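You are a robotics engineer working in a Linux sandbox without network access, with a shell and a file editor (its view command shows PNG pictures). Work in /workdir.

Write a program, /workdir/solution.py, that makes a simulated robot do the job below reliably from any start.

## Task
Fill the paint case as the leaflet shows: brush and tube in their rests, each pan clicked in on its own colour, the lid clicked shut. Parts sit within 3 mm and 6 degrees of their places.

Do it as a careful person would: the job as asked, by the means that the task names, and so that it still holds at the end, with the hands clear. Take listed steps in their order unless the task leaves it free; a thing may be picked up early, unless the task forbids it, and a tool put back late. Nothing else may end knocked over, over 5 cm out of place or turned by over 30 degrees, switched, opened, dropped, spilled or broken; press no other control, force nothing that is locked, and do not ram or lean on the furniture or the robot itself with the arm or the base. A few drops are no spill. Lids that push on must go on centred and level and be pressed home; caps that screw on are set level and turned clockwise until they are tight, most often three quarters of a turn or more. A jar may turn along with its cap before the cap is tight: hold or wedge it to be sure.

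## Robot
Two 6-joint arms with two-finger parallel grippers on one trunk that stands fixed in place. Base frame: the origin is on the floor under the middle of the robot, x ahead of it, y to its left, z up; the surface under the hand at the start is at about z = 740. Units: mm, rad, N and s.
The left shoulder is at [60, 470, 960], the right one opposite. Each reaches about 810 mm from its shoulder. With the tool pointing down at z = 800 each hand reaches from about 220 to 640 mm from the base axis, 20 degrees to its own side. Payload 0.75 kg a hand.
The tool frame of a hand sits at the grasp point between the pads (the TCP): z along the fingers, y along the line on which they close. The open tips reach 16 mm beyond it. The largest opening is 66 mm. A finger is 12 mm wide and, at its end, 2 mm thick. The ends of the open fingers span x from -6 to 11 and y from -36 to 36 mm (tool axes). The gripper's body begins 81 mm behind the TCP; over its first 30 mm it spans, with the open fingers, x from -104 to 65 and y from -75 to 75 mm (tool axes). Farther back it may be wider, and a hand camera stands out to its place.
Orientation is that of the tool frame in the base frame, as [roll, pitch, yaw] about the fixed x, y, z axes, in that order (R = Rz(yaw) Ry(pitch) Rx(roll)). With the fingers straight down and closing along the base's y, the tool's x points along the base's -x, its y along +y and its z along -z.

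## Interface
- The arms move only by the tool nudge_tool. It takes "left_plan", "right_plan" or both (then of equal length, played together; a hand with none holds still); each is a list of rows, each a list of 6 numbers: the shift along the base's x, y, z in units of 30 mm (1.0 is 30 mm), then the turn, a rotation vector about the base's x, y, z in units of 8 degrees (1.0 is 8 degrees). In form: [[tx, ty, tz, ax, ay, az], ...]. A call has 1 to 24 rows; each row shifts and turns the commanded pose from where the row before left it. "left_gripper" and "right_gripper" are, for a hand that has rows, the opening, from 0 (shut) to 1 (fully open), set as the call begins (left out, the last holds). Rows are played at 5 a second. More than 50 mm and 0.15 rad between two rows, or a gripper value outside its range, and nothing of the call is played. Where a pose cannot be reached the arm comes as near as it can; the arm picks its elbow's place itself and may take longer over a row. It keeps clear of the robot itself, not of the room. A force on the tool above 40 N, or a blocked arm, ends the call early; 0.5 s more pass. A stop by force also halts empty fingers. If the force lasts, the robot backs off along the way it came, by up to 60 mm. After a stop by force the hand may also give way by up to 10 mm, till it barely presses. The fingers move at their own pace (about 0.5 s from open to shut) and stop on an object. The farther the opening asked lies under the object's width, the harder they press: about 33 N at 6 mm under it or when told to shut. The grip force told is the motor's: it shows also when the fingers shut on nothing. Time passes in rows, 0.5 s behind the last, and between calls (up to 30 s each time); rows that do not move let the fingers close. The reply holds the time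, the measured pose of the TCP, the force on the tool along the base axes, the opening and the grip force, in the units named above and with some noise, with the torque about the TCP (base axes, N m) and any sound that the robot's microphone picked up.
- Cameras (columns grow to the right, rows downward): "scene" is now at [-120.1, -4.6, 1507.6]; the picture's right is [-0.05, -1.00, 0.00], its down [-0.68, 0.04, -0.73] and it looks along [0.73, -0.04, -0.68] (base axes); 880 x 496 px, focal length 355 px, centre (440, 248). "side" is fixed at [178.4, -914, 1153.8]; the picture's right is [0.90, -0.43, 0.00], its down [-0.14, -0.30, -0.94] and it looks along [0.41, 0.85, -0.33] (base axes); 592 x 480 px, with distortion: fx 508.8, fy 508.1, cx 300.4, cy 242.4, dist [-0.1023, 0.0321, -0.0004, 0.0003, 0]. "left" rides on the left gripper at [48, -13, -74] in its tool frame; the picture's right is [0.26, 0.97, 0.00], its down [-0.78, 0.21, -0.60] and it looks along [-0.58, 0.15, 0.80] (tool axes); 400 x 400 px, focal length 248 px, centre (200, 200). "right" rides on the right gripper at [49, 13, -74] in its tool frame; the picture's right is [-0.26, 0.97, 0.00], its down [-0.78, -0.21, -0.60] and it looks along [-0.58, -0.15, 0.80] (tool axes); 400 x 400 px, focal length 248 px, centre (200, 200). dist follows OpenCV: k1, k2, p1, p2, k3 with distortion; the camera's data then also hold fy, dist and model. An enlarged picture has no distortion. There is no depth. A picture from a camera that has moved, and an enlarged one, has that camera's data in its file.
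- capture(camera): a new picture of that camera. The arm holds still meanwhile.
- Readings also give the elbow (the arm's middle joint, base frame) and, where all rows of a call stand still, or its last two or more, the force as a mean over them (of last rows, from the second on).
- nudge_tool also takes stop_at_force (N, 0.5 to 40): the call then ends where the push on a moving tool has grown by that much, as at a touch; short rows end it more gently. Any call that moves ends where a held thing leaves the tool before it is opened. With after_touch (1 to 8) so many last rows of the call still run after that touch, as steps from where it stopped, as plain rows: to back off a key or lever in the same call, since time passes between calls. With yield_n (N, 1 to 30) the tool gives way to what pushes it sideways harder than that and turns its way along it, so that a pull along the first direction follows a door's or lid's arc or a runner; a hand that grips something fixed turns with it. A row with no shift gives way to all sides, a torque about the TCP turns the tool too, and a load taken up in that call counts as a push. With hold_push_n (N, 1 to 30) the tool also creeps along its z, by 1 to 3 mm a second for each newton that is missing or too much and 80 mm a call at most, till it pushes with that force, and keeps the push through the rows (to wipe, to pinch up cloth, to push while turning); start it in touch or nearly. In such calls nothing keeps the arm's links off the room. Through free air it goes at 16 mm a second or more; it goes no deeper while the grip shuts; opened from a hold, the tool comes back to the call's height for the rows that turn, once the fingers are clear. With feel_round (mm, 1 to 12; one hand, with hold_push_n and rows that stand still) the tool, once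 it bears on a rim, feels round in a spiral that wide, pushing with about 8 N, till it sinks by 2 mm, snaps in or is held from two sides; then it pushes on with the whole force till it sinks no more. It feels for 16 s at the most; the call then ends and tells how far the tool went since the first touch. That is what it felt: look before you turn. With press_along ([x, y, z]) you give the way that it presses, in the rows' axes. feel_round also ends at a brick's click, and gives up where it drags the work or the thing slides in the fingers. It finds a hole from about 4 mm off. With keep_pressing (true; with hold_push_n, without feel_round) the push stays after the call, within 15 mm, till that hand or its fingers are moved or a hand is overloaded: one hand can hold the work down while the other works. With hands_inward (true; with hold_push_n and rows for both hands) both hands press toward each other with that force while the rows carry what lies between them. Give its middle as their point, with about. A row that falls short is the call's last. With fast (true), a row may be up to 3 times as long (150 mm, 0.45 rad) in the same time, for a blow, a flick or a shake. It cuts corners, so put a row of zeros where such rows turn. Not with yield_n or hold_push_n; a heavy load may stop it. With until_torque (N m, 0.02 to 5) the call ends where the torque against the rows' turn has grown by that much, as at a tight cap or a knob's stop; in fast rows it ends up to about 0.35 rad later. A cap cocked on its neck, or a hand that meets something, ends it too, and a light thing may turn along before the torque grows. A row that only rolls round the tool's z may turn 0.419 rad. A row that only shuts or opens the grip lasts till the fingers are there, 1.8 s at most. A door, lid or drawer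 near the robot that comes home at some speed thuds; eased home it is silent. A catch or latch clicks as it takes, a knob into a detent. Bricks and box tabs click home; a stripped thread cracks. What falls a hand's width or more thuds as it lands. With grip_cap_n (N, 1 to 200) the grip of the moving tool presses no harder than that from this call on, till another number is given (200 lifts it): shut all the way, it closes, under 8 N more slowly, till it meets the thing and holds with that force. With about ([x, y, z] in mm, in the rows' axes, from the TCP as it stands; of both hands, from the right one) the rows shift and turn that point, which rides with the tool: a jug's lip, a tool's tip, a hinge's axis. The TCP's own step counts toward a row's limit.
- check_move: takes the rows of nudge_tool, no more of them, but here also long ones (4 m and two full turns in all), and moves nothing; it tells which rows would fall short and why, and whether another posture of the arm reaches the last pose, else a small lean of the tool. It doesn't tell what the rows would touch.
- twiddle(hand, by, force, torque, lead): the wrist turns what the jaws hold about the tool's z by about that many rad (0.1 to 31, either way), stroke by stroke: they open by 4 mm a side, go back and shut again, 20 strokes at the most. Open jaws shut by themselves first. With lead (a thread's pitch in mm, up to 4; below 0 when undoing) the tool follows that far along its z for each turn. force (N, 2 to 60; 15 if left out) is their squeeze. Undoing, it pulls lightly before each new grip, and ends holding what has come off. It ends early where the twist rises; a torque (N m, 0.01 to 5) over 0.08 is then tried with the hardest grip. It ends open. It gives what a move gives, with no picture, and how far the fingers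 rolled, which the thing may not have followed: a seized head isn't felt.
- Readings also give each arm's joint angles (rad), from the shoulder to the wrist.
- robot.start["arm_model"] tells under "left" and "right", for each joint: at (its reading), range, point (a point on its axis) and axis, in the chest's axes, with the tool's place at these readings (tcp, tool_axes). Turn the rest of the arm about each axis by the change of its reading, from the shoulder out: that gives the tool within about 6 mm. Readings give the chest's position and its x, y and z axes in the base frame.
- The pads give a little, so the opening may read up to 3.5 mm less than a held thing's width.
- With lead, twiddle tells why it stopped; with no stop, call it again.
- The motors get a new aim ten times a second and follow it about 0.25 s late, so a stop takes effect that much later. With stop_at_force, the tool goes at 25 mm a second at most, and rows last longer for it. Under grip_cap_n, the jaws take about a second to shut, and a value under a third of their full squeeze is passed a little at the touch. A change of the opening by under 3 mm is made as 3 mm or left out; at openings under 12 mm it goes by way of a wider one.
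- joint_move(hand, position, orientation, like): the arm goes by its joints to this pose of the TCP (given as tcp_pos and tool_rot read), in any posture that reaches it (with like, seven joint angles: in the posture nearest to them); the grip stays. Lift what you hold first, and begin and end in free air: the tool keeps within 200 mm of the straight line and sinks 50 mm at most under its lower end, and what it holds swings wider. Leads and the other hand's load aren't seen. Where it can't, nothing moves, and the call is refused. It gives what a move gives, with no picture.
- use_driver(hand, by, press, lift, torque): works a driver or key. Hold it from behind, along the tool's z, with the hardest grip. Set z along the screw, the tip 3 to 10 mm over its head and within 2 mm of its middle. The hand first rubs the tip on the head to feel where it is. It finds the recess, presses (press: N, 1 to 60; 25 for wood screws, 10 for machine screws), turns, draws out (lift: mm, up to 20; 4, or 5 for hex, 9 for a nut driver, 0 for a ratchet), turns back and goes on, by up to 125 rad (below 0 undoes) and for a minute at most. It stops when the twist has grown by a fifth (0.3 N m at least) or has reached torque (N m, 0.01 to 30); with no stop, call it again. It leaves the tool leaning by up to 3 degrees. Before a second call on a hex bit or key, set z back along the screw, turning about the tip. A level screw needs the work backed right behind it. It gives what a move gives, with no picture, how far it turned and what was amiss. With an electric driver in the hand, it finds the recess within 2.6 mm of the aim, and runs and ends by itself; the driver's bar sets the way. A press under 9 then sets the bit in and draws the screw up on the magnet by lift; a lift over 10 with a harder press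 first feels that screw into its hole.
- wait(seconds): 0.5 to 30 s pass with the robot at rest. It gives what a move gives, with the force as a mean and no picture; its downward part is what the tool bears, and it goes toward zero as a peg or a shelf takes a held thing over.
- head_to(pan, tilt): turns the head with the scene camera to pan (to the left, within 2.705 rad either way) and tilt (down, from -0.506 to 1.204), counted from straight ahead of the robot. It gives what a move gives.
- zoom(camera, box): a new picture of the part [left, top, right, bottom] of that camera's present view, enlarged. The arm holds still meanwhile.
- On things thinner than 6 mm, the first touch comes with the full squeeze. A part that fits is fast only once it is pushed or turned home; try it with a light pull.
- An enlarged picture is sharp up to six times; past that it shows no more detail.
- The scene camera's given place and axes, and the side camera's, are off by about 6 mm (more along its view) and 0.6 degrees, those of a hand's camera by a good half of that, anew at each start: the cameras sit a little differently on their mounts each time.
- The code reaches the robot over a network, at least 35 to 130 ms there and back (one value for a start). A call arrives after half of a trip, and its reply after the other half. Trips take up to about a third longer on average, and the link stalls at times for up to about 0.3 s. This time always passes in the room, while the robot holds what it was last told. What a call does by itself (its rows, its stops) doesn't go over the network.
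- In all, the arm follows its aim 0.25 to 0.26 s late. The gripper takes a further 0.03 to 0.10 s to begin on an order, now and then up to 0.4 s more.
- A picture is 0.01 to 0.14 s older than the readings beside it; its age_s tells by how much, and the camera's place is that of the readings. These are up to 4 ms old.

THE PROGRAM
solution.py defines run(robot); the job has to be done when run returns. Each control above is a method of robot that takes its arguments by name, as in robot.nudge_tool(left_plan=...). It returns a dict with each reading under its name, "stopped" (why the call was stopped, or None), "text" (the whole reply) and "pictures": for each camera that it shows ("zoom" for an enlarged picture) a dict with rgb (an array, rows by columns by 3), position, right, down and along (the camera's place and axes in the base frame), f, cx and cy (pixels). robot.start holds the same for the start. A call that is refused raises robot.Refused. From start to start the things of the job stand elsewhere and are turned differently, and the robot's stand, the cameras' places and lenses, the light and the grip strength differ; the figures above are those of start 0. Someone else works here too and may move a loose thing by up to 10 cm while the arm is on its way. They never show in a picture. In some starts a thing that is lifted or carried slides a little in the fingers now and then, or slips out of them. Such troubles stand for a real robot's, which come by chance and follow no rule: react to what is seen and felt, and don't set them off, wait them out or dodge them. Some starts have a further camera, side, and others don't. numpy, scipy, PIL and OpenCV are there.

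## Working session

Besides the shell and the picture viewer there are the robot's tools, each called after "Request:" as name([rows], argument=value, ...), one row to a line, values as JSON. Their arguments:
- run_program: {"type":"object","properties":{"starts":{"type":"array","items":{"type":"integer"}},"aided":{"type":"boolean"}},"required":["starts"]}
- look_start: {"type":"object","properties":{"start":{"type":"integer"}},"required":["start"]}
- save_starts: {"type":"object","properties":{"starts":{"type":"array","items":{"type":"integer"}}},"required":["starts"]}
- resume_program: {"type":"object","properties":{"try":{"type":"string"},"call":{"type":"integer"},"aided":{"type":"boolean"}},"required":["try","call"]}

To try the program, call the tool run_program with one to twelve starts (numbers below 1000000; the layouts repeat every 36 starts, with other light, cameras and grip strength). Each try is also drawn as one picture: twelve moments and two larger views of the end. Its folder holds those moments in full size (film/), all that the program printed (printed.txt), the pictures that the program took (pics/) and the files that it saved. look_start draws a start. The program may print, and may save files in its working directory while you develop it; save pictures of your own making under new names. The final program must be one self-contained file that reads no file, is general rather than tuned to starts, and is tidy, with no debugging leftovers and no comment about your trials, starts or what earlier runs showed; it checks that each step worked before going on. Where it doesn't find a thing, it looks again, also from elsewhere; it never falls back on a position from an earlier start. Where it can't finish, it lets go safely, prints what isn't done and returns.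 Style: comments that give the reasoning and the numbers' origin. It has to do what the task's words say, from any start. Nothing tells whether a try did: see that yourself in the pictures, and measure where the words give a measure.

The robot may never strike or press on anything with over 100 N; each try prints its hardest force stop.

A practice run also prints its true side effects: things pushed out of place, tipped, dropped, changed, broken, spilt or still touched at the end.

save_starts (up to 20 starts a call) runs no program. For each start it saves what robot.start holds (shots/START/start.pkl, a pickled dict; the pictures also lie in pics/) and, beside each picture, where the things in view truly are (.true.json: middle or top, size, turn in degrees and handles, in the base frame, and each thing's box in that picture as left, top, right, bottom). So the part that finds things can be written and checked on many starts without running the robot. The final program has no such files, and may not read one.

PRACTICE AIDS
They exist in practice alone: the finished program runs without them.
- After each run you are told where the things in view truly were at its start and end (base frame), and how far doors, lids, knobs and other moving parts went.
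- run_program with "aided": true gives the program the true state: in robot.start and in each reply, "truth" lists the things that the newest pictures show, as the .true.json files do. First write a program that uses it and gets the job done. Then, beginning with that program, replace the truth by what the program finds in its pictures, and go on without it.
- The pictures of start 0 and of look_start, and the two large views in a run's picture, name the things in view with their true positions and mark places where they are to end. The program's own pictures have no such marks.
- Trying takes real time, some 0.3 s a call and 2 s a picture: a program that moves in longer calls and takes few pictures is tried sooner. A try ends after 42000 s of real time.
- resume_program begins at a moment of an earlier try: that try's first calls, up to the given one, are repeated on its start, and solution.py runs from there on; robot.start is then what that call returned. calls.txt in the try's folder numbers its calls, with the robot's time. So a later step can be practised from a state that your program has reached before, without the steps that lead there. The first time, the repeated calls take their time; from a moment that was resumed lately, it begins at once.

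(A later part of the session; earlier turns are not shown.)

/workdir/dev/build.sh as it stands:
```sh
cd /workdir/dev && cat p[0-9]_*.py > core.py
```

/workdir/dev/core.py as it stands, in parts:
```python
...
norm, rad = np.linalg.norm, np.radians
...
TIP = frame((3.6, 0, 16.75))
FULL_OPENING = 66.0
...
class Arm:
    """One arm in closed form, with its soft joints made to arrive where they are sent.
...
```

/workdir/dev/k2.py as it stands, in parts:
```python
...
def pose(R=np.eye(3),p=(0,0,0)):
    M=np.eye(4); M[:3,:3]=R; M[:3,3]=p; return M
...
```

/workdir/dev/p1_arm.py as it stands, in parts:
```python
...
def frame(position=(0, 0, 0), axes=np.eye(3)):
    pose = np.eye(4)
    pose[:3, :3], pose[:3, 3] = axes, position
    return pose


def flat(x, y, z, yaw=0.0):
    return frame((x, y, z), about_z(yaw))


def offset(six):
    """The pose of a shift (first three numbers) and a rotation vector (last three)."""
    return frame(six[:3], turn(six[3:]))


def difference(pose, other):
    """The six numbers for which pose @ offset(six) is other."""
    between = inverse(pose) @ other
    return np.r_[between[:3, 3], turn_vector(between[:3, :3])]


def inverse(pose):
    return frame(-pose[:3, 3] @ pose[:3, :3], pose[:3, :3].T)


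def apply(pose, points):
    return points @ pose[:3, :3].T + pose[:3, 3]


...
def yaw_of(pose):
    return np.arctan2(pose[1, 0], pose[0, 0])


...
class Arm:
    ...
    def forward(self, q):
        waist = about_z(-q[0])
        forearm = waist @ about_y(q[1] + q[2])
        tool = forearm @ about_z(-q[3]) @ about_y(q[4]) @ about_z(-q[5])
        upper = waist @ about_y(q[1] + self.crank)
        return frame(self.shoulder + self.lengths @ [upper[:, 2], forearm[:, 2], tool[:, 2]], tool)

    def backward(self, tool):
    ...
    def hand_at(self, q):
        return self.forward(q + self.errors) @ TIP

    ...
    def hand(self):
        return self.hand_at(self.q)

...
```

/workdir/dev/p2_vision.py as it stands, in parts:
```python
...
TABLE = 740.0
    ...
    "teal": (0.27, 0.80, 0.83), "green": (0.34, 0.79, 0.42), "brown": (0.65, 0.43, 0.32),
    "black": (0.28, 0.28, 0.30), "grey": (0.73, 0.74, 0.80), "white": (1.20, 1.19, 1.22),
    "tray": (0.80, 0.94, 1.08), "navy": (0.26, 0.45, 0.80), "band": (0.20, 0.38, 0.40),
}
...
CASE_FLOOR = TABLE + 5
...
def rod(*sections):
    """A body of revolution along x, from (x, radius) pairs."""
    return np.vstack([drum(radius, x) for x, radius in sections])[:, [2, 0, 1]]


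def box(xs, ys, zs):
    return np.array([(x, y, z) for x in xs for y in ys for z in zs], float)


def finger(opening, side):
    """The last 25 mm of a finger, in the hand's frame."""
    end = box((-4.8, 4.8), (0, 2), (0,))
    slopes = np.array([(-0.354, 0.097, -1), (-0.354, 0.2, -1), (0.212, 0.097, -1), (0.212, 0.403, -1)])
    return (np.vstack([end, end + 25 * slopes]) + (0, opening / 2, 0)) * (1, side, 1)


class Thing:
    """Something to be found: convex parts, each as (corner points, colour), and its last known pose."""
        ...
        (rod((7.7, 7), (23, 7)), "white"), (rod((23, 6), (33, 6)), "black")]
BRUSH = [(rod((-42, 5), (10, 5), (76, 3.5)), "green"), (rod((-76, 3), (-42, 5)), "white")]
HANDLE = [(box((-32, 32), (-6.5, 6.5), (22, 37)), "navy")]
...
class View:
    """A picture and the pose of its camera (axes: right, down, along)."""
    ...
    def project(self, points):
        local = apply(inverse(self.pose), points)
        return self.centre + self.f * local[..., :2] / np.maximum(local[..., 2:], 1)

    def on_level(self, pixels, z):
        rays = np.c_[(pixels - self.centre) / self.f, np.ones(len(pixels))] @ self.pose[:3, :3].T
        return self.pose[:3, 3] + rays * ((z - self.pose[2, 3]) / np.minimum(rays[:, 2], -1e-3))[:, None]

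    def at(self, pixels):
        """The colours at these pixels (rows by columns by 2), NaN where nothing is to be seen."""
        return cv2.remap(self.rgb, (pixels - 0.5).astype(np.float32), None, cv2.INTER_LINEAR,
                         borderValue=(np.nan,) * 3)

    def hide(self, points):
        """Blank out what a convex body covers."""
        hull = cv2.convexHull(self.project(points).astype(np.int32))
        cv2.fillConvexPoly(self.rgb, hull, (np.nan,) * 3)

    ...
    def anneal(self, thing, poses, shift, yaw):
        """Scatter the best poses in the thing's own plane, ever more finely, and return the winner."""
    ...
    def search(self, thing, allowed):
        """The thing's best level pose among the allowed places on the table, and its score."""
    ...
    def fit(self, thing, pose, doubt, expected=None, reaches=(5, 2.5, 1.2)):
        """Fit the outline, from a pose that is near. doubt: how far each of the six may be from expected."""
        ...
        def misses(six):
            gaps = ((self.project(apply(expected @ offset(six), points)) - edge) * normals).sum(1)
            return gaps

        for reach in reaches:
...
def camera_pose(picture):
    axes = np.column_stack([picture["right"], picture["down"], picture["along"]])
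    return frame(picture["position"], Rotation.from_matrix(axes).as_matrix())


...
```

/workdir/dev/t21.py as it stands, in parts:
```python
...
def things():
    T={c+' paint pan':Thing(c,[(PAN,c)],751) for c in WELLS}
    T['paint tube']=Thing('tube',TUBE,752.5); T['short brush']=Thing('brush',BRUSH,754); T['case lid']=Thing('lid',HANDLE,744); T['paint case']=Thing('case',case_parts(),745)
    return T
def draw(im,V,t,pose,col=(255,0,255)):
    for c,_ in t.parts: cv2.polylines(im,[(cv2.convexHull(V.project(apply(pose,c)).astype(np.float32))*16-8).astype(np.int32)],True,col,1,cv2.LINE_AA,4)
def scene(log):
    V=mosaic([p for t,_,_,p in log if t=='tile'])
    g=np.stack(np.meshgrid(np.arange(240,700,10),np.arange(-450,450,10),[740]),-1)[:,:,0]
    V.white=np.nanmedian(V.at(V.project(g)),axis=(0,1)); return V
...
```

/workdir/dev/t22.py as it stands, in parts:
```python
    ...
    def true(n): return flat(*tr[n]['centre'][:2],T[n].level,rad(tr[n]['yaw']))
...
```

View /workdir/pics/a.png

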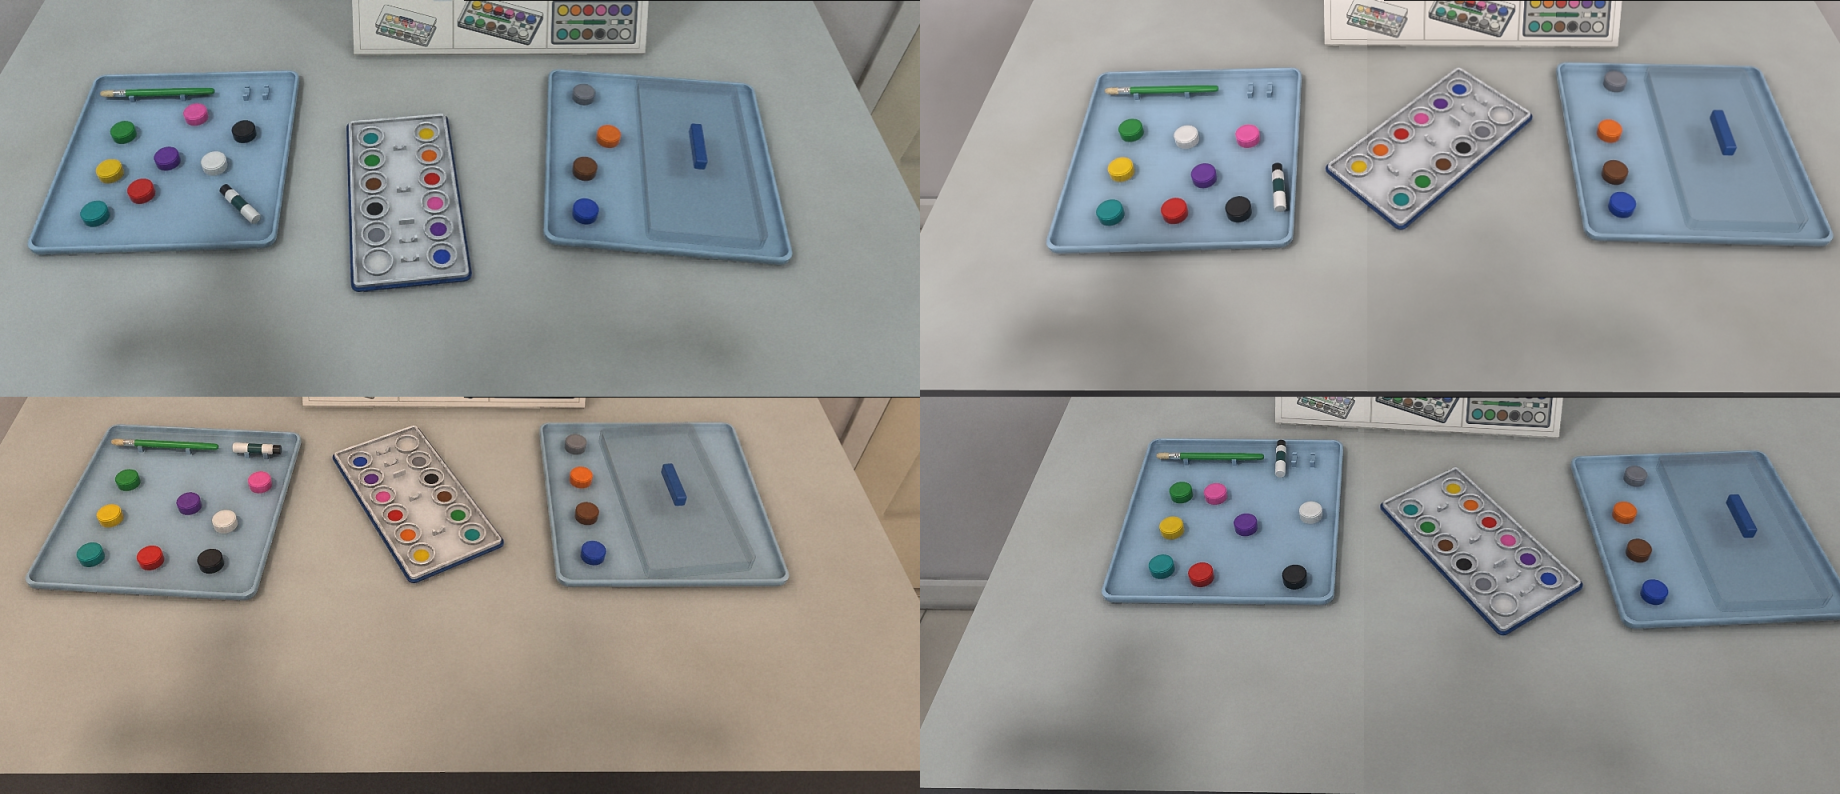

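```bash
cd /workdir && python - <<'E'
import re
p='dev/p2_vision.py'; s=open(p).read()
s=s.replace('''"black": (0.28, 0.28, 0.30), "grey": (0.73, 0.74, 0.80), "white": (1.20, 1.19, 1.22),
    "tray": (0.80, 0.94, 1.08), "navy": (0.26, 0.45, 0.80), "band": (0.20, 0.38, 0.40),''','''"black": (0.28, 0.27, 0.28), "grey": (0.72, 0.69, 0.72), "white": (1.30, 1.24, 1.22),
    "tray": (0.84, 0.94, 1.05), "navy": (0.28, 0.44, 0.75), "band": (0.24, 0.39, 0.40),
    "bristle": (1.28, 1.10, 0.87),''')
s=s.replace('''(rod((-76, 3), (-42, 5)), "white")''','''(rod((-76, 2), (-66, 4.5), (-59, 4.5)), "bristle")''')
s=s.replace('''def finger(opening, side):
    """The last 25 mm of a finger, in the hand's frame."""
    end = box((-4.8, 4.8), (0, 2), (0,))
    slopes = np.array([(-0.354, 0.097, -1), (-0.354, 0.2, -1), (0.212, 0.097, -1), (0.212, 0.403, -1)])
    return (np.vstack([end, end + 25 * slopes]) + (0, opening / 2, 0)) * (1, side, 1)
''','''def finger(opening, side, lengths):
    """A finger's four corners at these distances from its end, in the hand's frame."""
    end = box((-4.8, 4.8), (0, 2), (0,))
    slopes = np.array([(-0.354, 0.097, -1), (-0.354, 0.403, -1), (0.212, 0.097, -1), (0.212, 0.403, -1)])
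    return (np.vstack([end + length * slopes for length in lengths]) + (0, opening / 2, 0)) * (1, side, 1)
''')
s=s.replace('''            gaps = ((self.project(apply(expected @ offset(six), points)) - edge) * normals).sum(1)
            return gaps
''','''            return ((self.project(apply(expected @ offset(six), points)) - edge) * normals).sum(1)
''')
open(p,'w').write(s)
E
cat > dev/p3_eye.py <<'E'


# ---------------------------------------------------------------- the hand cameras

class Eye:
    """The camera on one hand. Its pose comes from the corrected joints and the measured mount."""

    def __init__(self, arm):
        self.arm = arm
        self.told = inverse(arm.forward(arm.q)) @ camera_pose(arm.robot.start["pictures"][arm.side])
        self.mount = inverse(TIP) @ self.told
        self.fingers = None

    def view(self, picture, scene):
        """A picture as a view, in the colours of the scene camera's view of the same table."""
        self.arm.q = self.arm.backward(camera_pose(picture) @ inverse(self.told))
        view = View(picture["rgb"], picture["f"], (picture["cx"], picture["cy"]), self.arm.hand @ self.mount)
        pixels = np.mgrid[4:400:8, 4:110:8].reshape(2, -1).T
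        spots = view.on_level(pixels, TABLE)[None]
        ratios = (view.at(pixels[None]) * scene.white / (scene.at(scene.project(spots)) + 1))[0]
        ratios = ratios[~np.isnan(ratios[:, 0]) & on_table(spots[0])]
        if len(ratios) > 50:
            view.white = np.median(ratios, axis=0)
        return view

    def look(self, scene):
        """A new view without the fingers, which hide much of it and are as dark as the black pan."""
        view = self.view(self.arm.robot.capture(camera=self.arm.side)["pictures"][self.arm.side], scene)
        for side in 1, -1:
            slim = finger(self.arm.width - 1, side, (-0.5, 75))
            bulge = (box((10, 31), (2, 24), (-40, -72)) + (0, self.arm.width / 2, 0)) * (1, side, 1)
            for body in slim, bulge:
                view.hide(apply(self.arm.hand, body))
        return view

    def find_fingers(self, pictures):
        """The camera sits some millimetres off its told place: the open fingers' outline says how.

        The fingers are dark and stand still, so the brightest of several pictures shows them best.
        """
        first = pictures[0]
        view = View(np.max([picture["rgb"] for picture in pictures], axis=0), first["f"],
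                    (first["cx"], first["cy"]), self.mount)
        view.rgb = np.repeat(view.rgb.max(2, keepdims=True), 3, axis=2)
        view.white = np.full(3, 200.0)
        fingers = Thing("fingers", [(finger(FULL_OPENING, side, (0, 25)), "black") for side in (1, -1)])
        doubt = (3, 3, 5, 0.005, 0.005, 0.005)
        guesses = [frame(shift) for shift in box((-5, 0, 5), (-4, 0, 4), (0,))]
        sightings = [view.fit(fingers, guess, doubt, np.eye(4), (6, 4, 2, 1)) for guess in guesses]
        best = max(sightings, key=lambda sighting: sighting.count)
        self.fingers = best._replace(pose=inverse(self.mount) @ best.pose)
        self.mount = inverse(self.fingers.pose)


def on_table(points):
    """The part of the table between the robot's plate and the leaflet, where the job's things can be."""
    return (points[..., 0] > 220) & (points[..., 0] < 725) & (abs(points[..., 1]) < 600)


def weighed(covariance, miss):
    return np.linalg.solve(np.linalg.cholesky(covariance), miss)


def calibrate(eyes, sightings, places):
    """Find the joints' errors and the cameras' mounts from sightings of the case.

    A sighting is (eye, joint angles, index of the case's place, the case as the camera saw it).
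    places are (x, y, yaw) by the scene camera. Returns the places as fitted, and the worst miss.
    """
    # What the readings' steps of 1.5 mrad and the arm's flexing add to a sighting's own doubt.
    floor = np.diag(np.square([0.4, 0.4, 0.4, 0.002, 0.002, 0.002]))
    first = 12 * len(eyes)

    def misses(x):
        rows = [((x[first:].reshape(-1, 3) - places) / (12, 12, 0.02)).ravel()]
        for eye, (errors, slip) in zip(eyes, x[:first].reshape(-1, 2, 6)):
            eye.arm.errors, eye.mount = errors, inverse(eye.fingers.pose @ offset(slip))
            rows += [errors / (0.02, 0.02, 0.02, 0.05, 0.03, 0.04), weighed(eye.fingers.covariance, slip)]
        for eye, q, index, seen in sightings:
            x_, y_, yaw = x[first:].reshape(-1, 3)[index]
            expected = inverse(eye.arm.hand_at(q) @ eye.mount) @ flat(x_, y_, CASE_FLOOR, yaw)
            rows.append(weighed(seen.covariance + floor, difference(seen.pose, expected)))
        return np.concatenate(rows)

    x = least_squares(misses, np.r_[np.zeros(first), np.ravel(places)], x_scale="jac").x
    worst = abs(misses(x)[-6 * len(sightings):]).max()
    return [flat(x_, y_, CASE_FLOOR, yaw) for x_, y_, yaw in x[first:].reshape(-1, 3)], worst
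E
sh dev/build.sh
cat > dev/t23.py <<'E'
from t21 import *
class Fake:
    def __init__(s,st): s.start=st
    def capture(s,camera): return {'pictures':{camera:s.pic}}
def load(s,verbose=True):
    log,st,tr=pickle.load(open(f'runs/017_start{s}/log.pkl','rb')); V=scene(log); T=things()
    st=dict(st); import json
    st['pictures']={}
    for h in('left','right'):
        p=json.load(open(f'runs/017_start{s}/pics/000_{h}.json')); p={k:(np.array(v) if isinstance(v,list) else v) for k,v in p.items()}; p['rgb']=cv2.imread(f'runs/017_start{s}/pics/000_{h}.png')[...,::-1]; st['pictures'][h]=p
    R=Fake(st); E={h:Eye(Arm(R,h)) for h in('left','right')}
    for h,e in E.items():
        m0=e.mount; e.find_fingers([st['pictures'][h]]+[p for t,sd,w,p in log if t=='fingers' and sd==h])
        if verbose: print(s,h,'mount',difference(m0,e.mount)*[1,1,1,1e3,1e3,1e3],round(e.fingers.share,2),e.fingers.count,np.sqrt(np.diag(e.fingers.covariance))[:3])
    case=T['paint case']; P,_=V.search(case,on_table); case.pose=V.fit(case,P,[10,10,.1,.001,.001,.2]).pose
    places=[(*case.pose[:2,3],yaw_of(case.pose))]; S=[]; ims=[]
    for t,h,w,p in log:
        if t!='case': continue
        e=E[h]; R.pic=p; v=e.look(V); rnd=np.random.default_rng(0)
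        g,sc=v.search(case,lambda q:norm(q[:,:2]-case.pose[:2,3],axis=1)<170)
        si=v.fit(case,g,[30,30,15,.1,.1,.1],reaches=(8,5,2.5,1.2))
        im=np.nan_to_num(v.rgb,nan=128)[...,::-1].astype(np.uint8).copy(); draw(im,v,case,si.pose); ims.append(im)
        S.append((e,e.arm.q,0,si._replace(pose=inverse(v.pose)@si.pose)))
        (c,),worst=calibrate(list(E.values()),S,places); 
        if verbose: print('  ',h,v.white.round(),round(sc,2),round(si.share,2),si.count,difference(case.pose,si.pose)*[1,1,1,1e3,1e3,1e3],round(worst,1))
        case.pose=c
    if verbose: print('  case err',c[:2,3]-tr['paint case']['centre'][:2],np.degrees(yaw_of(c))-tr['paint case']['yaw'],[e.arm.errors*1e3 for e in E.values()])
    return log,tr,V,T,R,E,ims
if __name__=='__main__':
    for s in map(int,sys.argv[1:]): ims=load(s)[-1]
    cv2.imwrite('pics/a.png',np.vstack([np.hstack(ims[:4]),np.hstack(ims[-4:])]))
E
python dev/t23.py 7 13 1
```

```text
7 left mount [ 3.26 -2.15  4.39  1.04  1.14 -4.61] 0.61 77 [0.13 0.11 0.34]
7 right mount [ 4.71  3.75  4.24  1.11 -1.37  4.76] 0.56 71 [0.13 0.11 0.36]
   left [147. 149. 149.] 0.63 0.99 156 [-14.64   1.09   1.41 -17.06  30.39 -32.41] 0.1
   left [153. 155. 155.] 0.52 0.98 165 [ 0.16 -0.42 -0.44 -3.82  1.21  0.45] 0.3
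   left [154. 157. 158.] 0.69 1.0 178 [ 0.34  0.31 -0.5  -1.25 -1.6  -0.07] 0.5
   left [154. 157. 157.] 0.62 1.0 161 [ 0.53  0.22 -0.08  2.19  2.4  -0.  ] 0.6
   right [153. 169. 177.] 0.66 0.99 145 [-6.88 -6.65  1.69 -3.94 15.78 21.64] 0.6
   right [146. 160. 168.] 0.64 0.99 157 [-0.45  3.18 -0.14  1.99  1.23 -7.38] 0.7
   right [151. 165. 173.] 0.68 0.99 145 [ 0.03 -0.09  0.3   7.66  3.08 -1.26] 0.7
   right [141. 155. 163.] 0.8 0.99 187 [-0.08 -0.11 -0.18  4.11  2.81 -1.15] 0.6
  case err [-1.84 -0.68] -0.2614838966122477 [array([-7.46,  0.94, -0.47, 27.3 ,  6.13, 22.93]), array([ -3.38,   5.72, -12.01,   6.  ,  22.6 , -27.24])]
13 left mount [-1.6  -5.1  -0.86  0.64  0.59 -1.69] 0.65 76 [0.14 0.13 0.33]
13 right mount [ 4.76  0.95  0.4  -0.62 -0.22  1.12] 0.62 74 [0.14 0.11 0.39]
   left [141. 147. 140.] 0.7 0.99 155 [-17.82   8.06  -1.52  19.29 -36.17 -37.6 ] 0.4
   left [143. 149. 142.] 0.7 0.99 165 [ 0.26  0.52  0.03 -1.14 -6.8   1.79] 0.3
   left [152. 159. 152.] 0.79 0.99 174 [-0.78 -0.46 -0.7   1.46  3.12 -1.2 ] 0.5
   left [149. 156. 149.] 0.73 0.99 153 [ 0.49 -0.65  0.44 -0.82 -4.65  3.16] 1.0
   right [178. 185. 177.] 0.62 0.99 135 [ -6.95  -0.39   1.66 -14.61  -1.3   17.71] 1.0
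   right [188. 196. 188.] 0.64 0.99 142 [-0.28 -0.25  0.43 -3.04 -4.78 -1.13] 1.0
   right [190. 198. 189.] 0.62 1.0 151 [ 0.88 -0.2  -0.16  0.34 -3.31 -1.67] 1.0
   right [197. 205. 196.] 0.63 1.0 154 [0.14 0.67 0.66 0.79 0.1  0.65] 1.0
  case err [ 1.69 -2.32] 0.051027462384592326 [array([-6.77,  0.68, -5.45, 29.8 , -0.57, 36.78]), array([  6.74,   1.45,   1.65,  -5.64,  -1.7 , -23.12])]
1 left mount [-0.97 -0.84 -0.9  -0.16  0.01  0.96] 0.62 73 [0.15 0.12 0.41]
1 right mount [-4.16  1.57 -8.11 -0.29 -0.35  1.57] 0.62 67 [0.17 0.14 0.43]
   left [159. 151. 142.] 0.64 1.0 139 [-13.56  -4.32   1.71 -10.11 -13.38   1.52] 0.4
   left [149. 141. 132.] 0.63 1.0 152 [ 0.02  0.8   0.47  0.96 -3.88  1.41] 0.3
   left [178. 170. 159.] 0.7 0.99 156 [-1.09  0.5  -0.75  5.85  3.    0.24] 0.5
   left [156. 148. 139.] 0.69 0.99 153 [ 0.04 -0.71  0.24  2.34  2.59 -0.19] 0.7
   right [191. 188. 179.] 0.53 0.99 159 [  6.43   7.55   5.7    6.51 -44.78  44.87] 0.7
   right [161. 159. 151.] 0.59 1.0 162 [ 0.21 -1.07 -0.41  3.87 -4.3  -1.44] 0.7
   right [186. 184. 174.] 0.51 1.0 144 [ 0.1   0.88  0.49  3.3  -4.12 -2.47] 0.7
   right [183. 180. 171.] 0.57 1.0 176 [ 0.1  -0.49  0.39 -1.85 -1.56 -1.86] 0.7
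  case err [-4.25  1.46] 0.2839682165850501 [array([ 0.61, -2.78,  5.55, -4.76, 12.01,  3.83]), array([  8.04,   3.64,  -4.66, -20.31,  28.36, -45.95])]
```

View /workdir/pics/a.png

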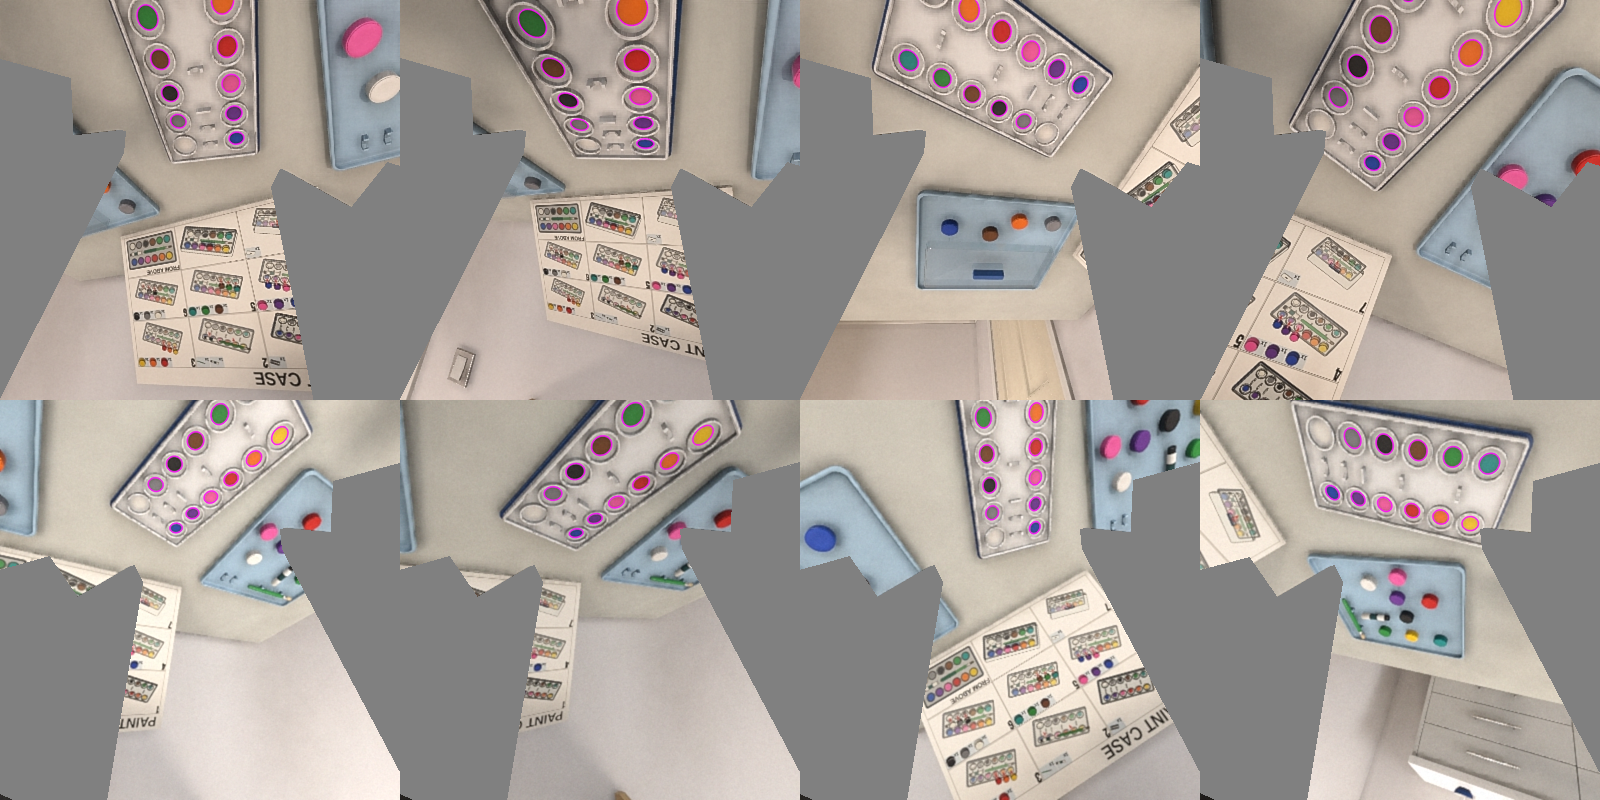

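```bash
cd /workdir && python - <<'E'
p='dev/p3_eye.py'; s=open(p).read()
s=s.replace('''            slim = finger(self.arm.width - 1, side, (-0.5, 75))
            bulge = (box((10, 31), (2, 24), (-40, -72)) + (0, self.arm.width / 2, 0)) * (1, side, 1)
            for body in slim, bulge:
                view.hide(apply(self.arm.hand, body))
''','''            view.hide(apply(self.arm.hand, finger(self.arm.width - 1, side, (-0.5, 75))))
''')
open(p,'w').write(s)
E
sh dev/build.sh
cat > dev/t24.py <<'E'
from t23 import *
ims=[]; rows={}
for s in (1,2,7,9,13,20,28,33):
    log,tr,V,T,R,E,_=load(s,False); out=[]
    for n,h,w,p in log:
        if n not in T: continue
        t=T[n]; e=E[h]; R.pic=p; v=e.look(V); c=tr[n]['centre']; true=flat(c[0],c[1],744 if 'lid' in n else c[2],rad(tr[n]['yaw']))
        g,sc=v.anneal(t,(flat(5,-4,0)@true)[None],8,.05)
        si=v.fit(t,g,[10,10,10,.003,.003,.1]); d=si.pose[:3,3]-true[:3,3]
        out.append(f"{t.name} {sc:.2f} {si.share:.2f} {d.round(1)}"); rows.setdefault(t.name,[]).append(np.r_[difference(true,si.pose)[:3] if 'pan' not in n else d,sc,si.share,np.sqrt(np.diag(si.covariance))[:3]])
        im=np.nan_to_num(v.rgb,nan=128)[...,::-1].astype(np.uint8).copy(); im=cv2.resize(im,None,fx=2,fy=2,interpolation=cv2.INTER_CUBIC); v.f*=2; v.centre=v.centre*2; draw(im,v,t,si.pose)
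        if s in(9,13): ims.append(im[:440,290:510])
    print(s,' | '.join(out))
for k,r in rows.items(): print(k,np.mean(r,0),np.std(r,0)[:3])
cv2.imwrite('pics/a.png',np.vstack([np.hstack(ims[:8]),np.hstack(ims[8:16])]))
E
python dev/t24.py
```

```text
Traceback (most recent call last):
  File "/workdir/dev/t24.py", line 8, in <module>
    g,sc=v.anneal(t,(flat(5,-4,0)@true)[None],8,.05)
         ~~~~~~~~^^^^^^^^^^^^^^^^^^^^^^^^^^^^^^^^^^^
  File "/workdir/dev/core.py", line 378, in anneal
    poses = np.vstack([best, np.tile(best, (40, 1, 1)) @ flats(x, y, 0, a)])
                             ~~~~~~~~~~~~~~~~~~~~~~~~~~^~~~~~~~~~~~~~~~~~~
ValueError: operands could not be broadcast together with remapped shapes [original->remapped]: (40,4,4)->(40,newaxis,newaxis) (480,4,4)->(480,newaxis,newaxis)  and requested shape (4,4)
```

View /workdir/pics/a.png

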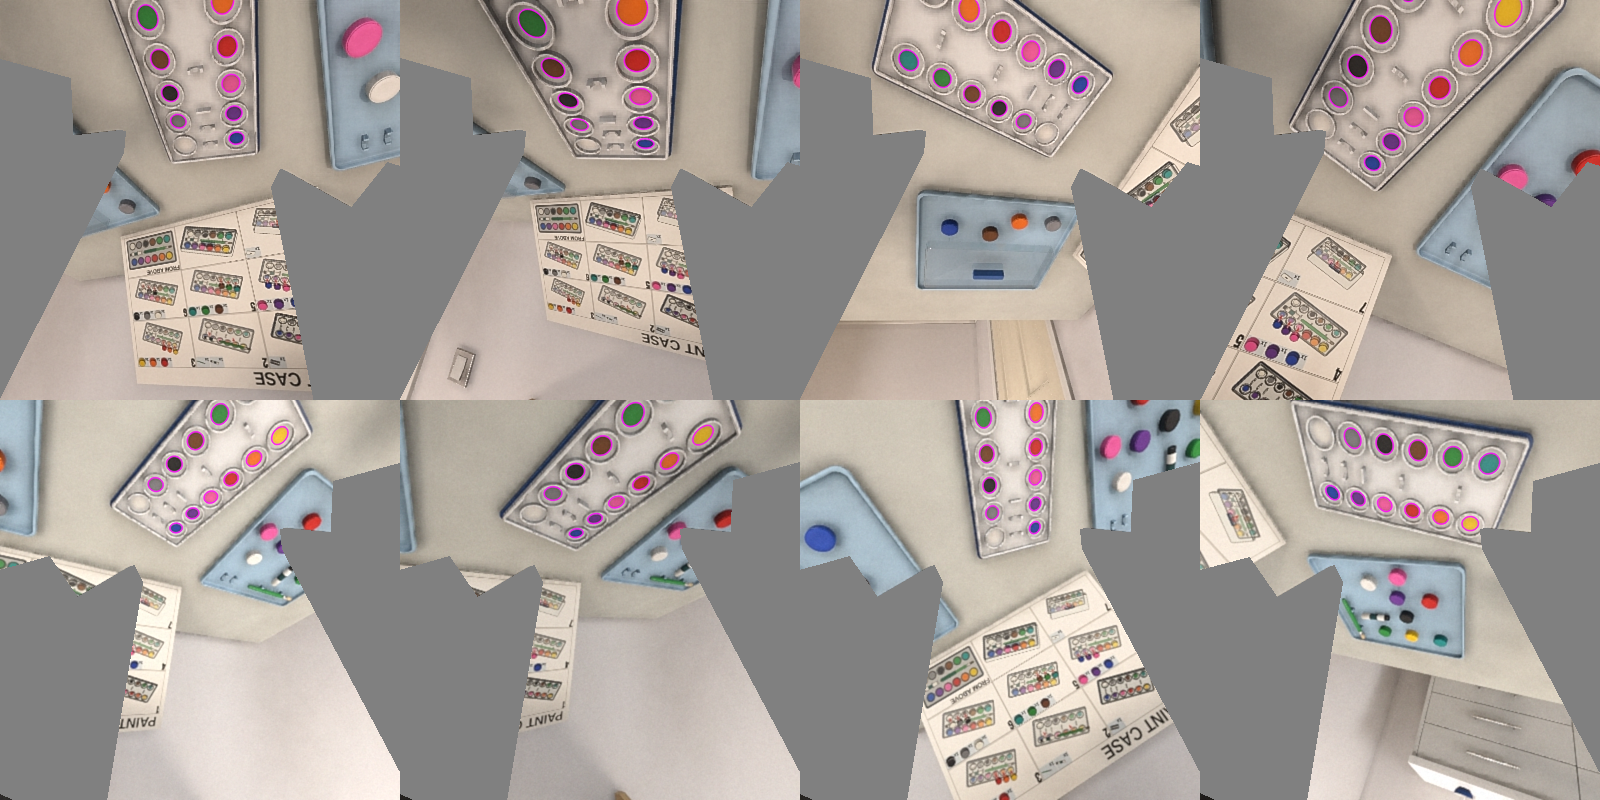

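```bash
cd /workdir && sed -i 's/np.tile(best, (40, 1, 1)) @ flats/np.resize(best, (480, 4, 4)) @ flats/' dev/p2_vision.py && sh dev/build.sh && python dev/t24.py && echo OK
```

```text
1 white 0.95 0.98 [-3.   1.1 -2.7] | black 0.89 0.49 [ 0.6  1.  -7.5] | red 0.91 0.54 [  3.1   0.1 -10.4] | tube 0.71 0.70 [-4.2  1.7 -0.9] | brush 0.54 0.90 [-3.4 -0.1 -3. ] | grey 0.89 0.95 [-1.2  1.2 -4.1] | blue 0.95 0.98 [-2.9  1.7 -2.8] | lid 0.98 0.86 [-5.3  0.8  4.2]
2 white 0.92 0.70 [ 2.3  6.4 -5.2] | black 0.83 0.61 [ 0.6  7.3 -1.4] | red 0.95 0.64 [-0.9  7.5 -3.7] | tube 0.69 0.74 [ 1.3  9.9 -2.6] | brush 0.51 0.97 [-0.4 10.1 -5.4] | grey 0.91 0.71 [ 15.   11.  -12.1] | blue 0.97 0.95 [ 9.4  8.3 -2.4] | lid 0.99 0.97 [10.7  9.4 -0.9]
7 white 0.78 0.91 [ 0.2 -1.3 -3.7] | black 0.74 0.95 [-0.4 -1.8 -1.9] | red 0.79 0.67 [  7.4  -1.9 -11.4] | tube 0.65 0.72 [-1.6 -0.7 -2. ] | brush 0.50 0.92 [ 0.8 -2.9 -2.8] | grey 0.90 0.93 [-1.   0.1 -0.9] | blue 0.96 0.98 [-1.   0.5 -1. ] | lid 0.98 0.85 [-2.2  0.7  5.9]
9 white 0.91 0.98 [-1.  -0.7 -4.5] | black 0.86 0.63 [-1.1 -0.2 -2.8] | red 0.96 0.57 [  4.3  -2.3 -10.7] | tube 0.71 0.71 [-2.5 -0.5 -1.9] | brush 0.52 0.78 [-0.3 -9.6 -5.2] | grey 0.93 0.98 [-4.3  0.3 -0.9] | blue 0.96 1.00 [-3.9  0.4 -1.3] | lid 0.96 0.93 [-4.4  0.6 -1.3]
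13 white 0.93 0.85 [ 10.   -3.7 -10.1] | black 0.81 0.50 [ 6.8 -2.2 -5.9] | red 0.87 0.88 [ 2.1 -2.2 -0.7] | tube 0.77 0.71 [ 3.2 -4.6 -2. ] | brush 0.58 0.80 [ 2.9 -8.8 -0.5] | grey 0.88 0.98 [ 2.5 -2.1 -5.6] | blue 0.93 0.98 [-0.3 -1.  -2.1] | lid 0.96 0.86 [ 0.5 -1.9 -2.6]
20 white 0.96 0.65 [ 10.3  -2.2 -11.5] | black 0.89 0.71 [ 2.6  1.7 -1. ] | red 0.97 0.52 [ 6.4 -0.2 -6.7] | tube 0.74 0.64 [ 1.6 -1.8 -1.6] | brush 0.50 0.89 [  3.6 -12.7  -1.5] | grey 0.91 0.76 [  8.9   0.3 -15.6] | blue 0.97 1.00 [-2.6  0.8 -0.8] | lid 0.97 0.89 [-5.1 -1.3  3.7]
28 white 0.95 0.55 [ 14.7   1.3 -14.1] | black 0.81 0.59 [ 4.7  2.9 -1. ] | red 0.90 0.86 [ 6.   2.8 -2.7] | tube 0.70 0.58 [ 7.   2.3 -3.7] | brush 0.50 0.88 [ 6.2  3.3 -3.4] | grey 0.90 0.86 [ 9.3  3.2 -3. ] | blue 0.97 0.98 [ 8.9  2.6 -2.3] | lid 0.98 0.85 [7.1 3.  4.6]
33 white 0.97 0.82 [  3.3  -8.6 -11. ] | black 0.87 0.73 [-3.9 -3.2 -1.6] | red 0.95 0.53 [  5.3  -6.7 -12.7] | tube 0.66 0.54 [-1.5 -4.8 -2. ] | brush 0.54 0.97 [-2.6 -6.4 -2.4] | grey 0.88 0.75 [  2.1  -3.5 -13.4] | blue 0.95 1.00 [-7.2 -2.4 -1.6] | lid 0.98 0.79 [-4.5 -3.9  5.4]
white [ 4.6  -0.98 -7.84  0.92  0.8   0.77  0.68  1.72] [5.9  4.04 4.03]
black [ 1.24  0.69 -2.9   0.84  0.65  0.86  1.12  2.11] [3.17 3.17 2.29]
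red [ 4.21 -0.35 -7.35  0.91  0.65  0.69  0.97  1.96] [2.54 3.91 4.26]
tube [-1.32  1.06 -2.08  0.71  0.66  0.52  0.27  0.97] [3.83 3.64 0.76]
brush [ 3.39  0.8  -3.02  0.53  0.89  0.69  0.58  1.76] [7.05 3.1  1.55]
grey [ 3.91  1.32 -6.96  0.9   0.86  0.55  0.76  1.53] [6.12 4.11 5.49]
blue [ 0.05  1.36 -1.79  0.96  0.98  0.27  0.48  1.06] [5.61 3.   0.68]
lid [-0.44  1.32  2.37  0.97  0.87  0.58  0.18  1.85] [5.93 3.3  3.17]
OK
```

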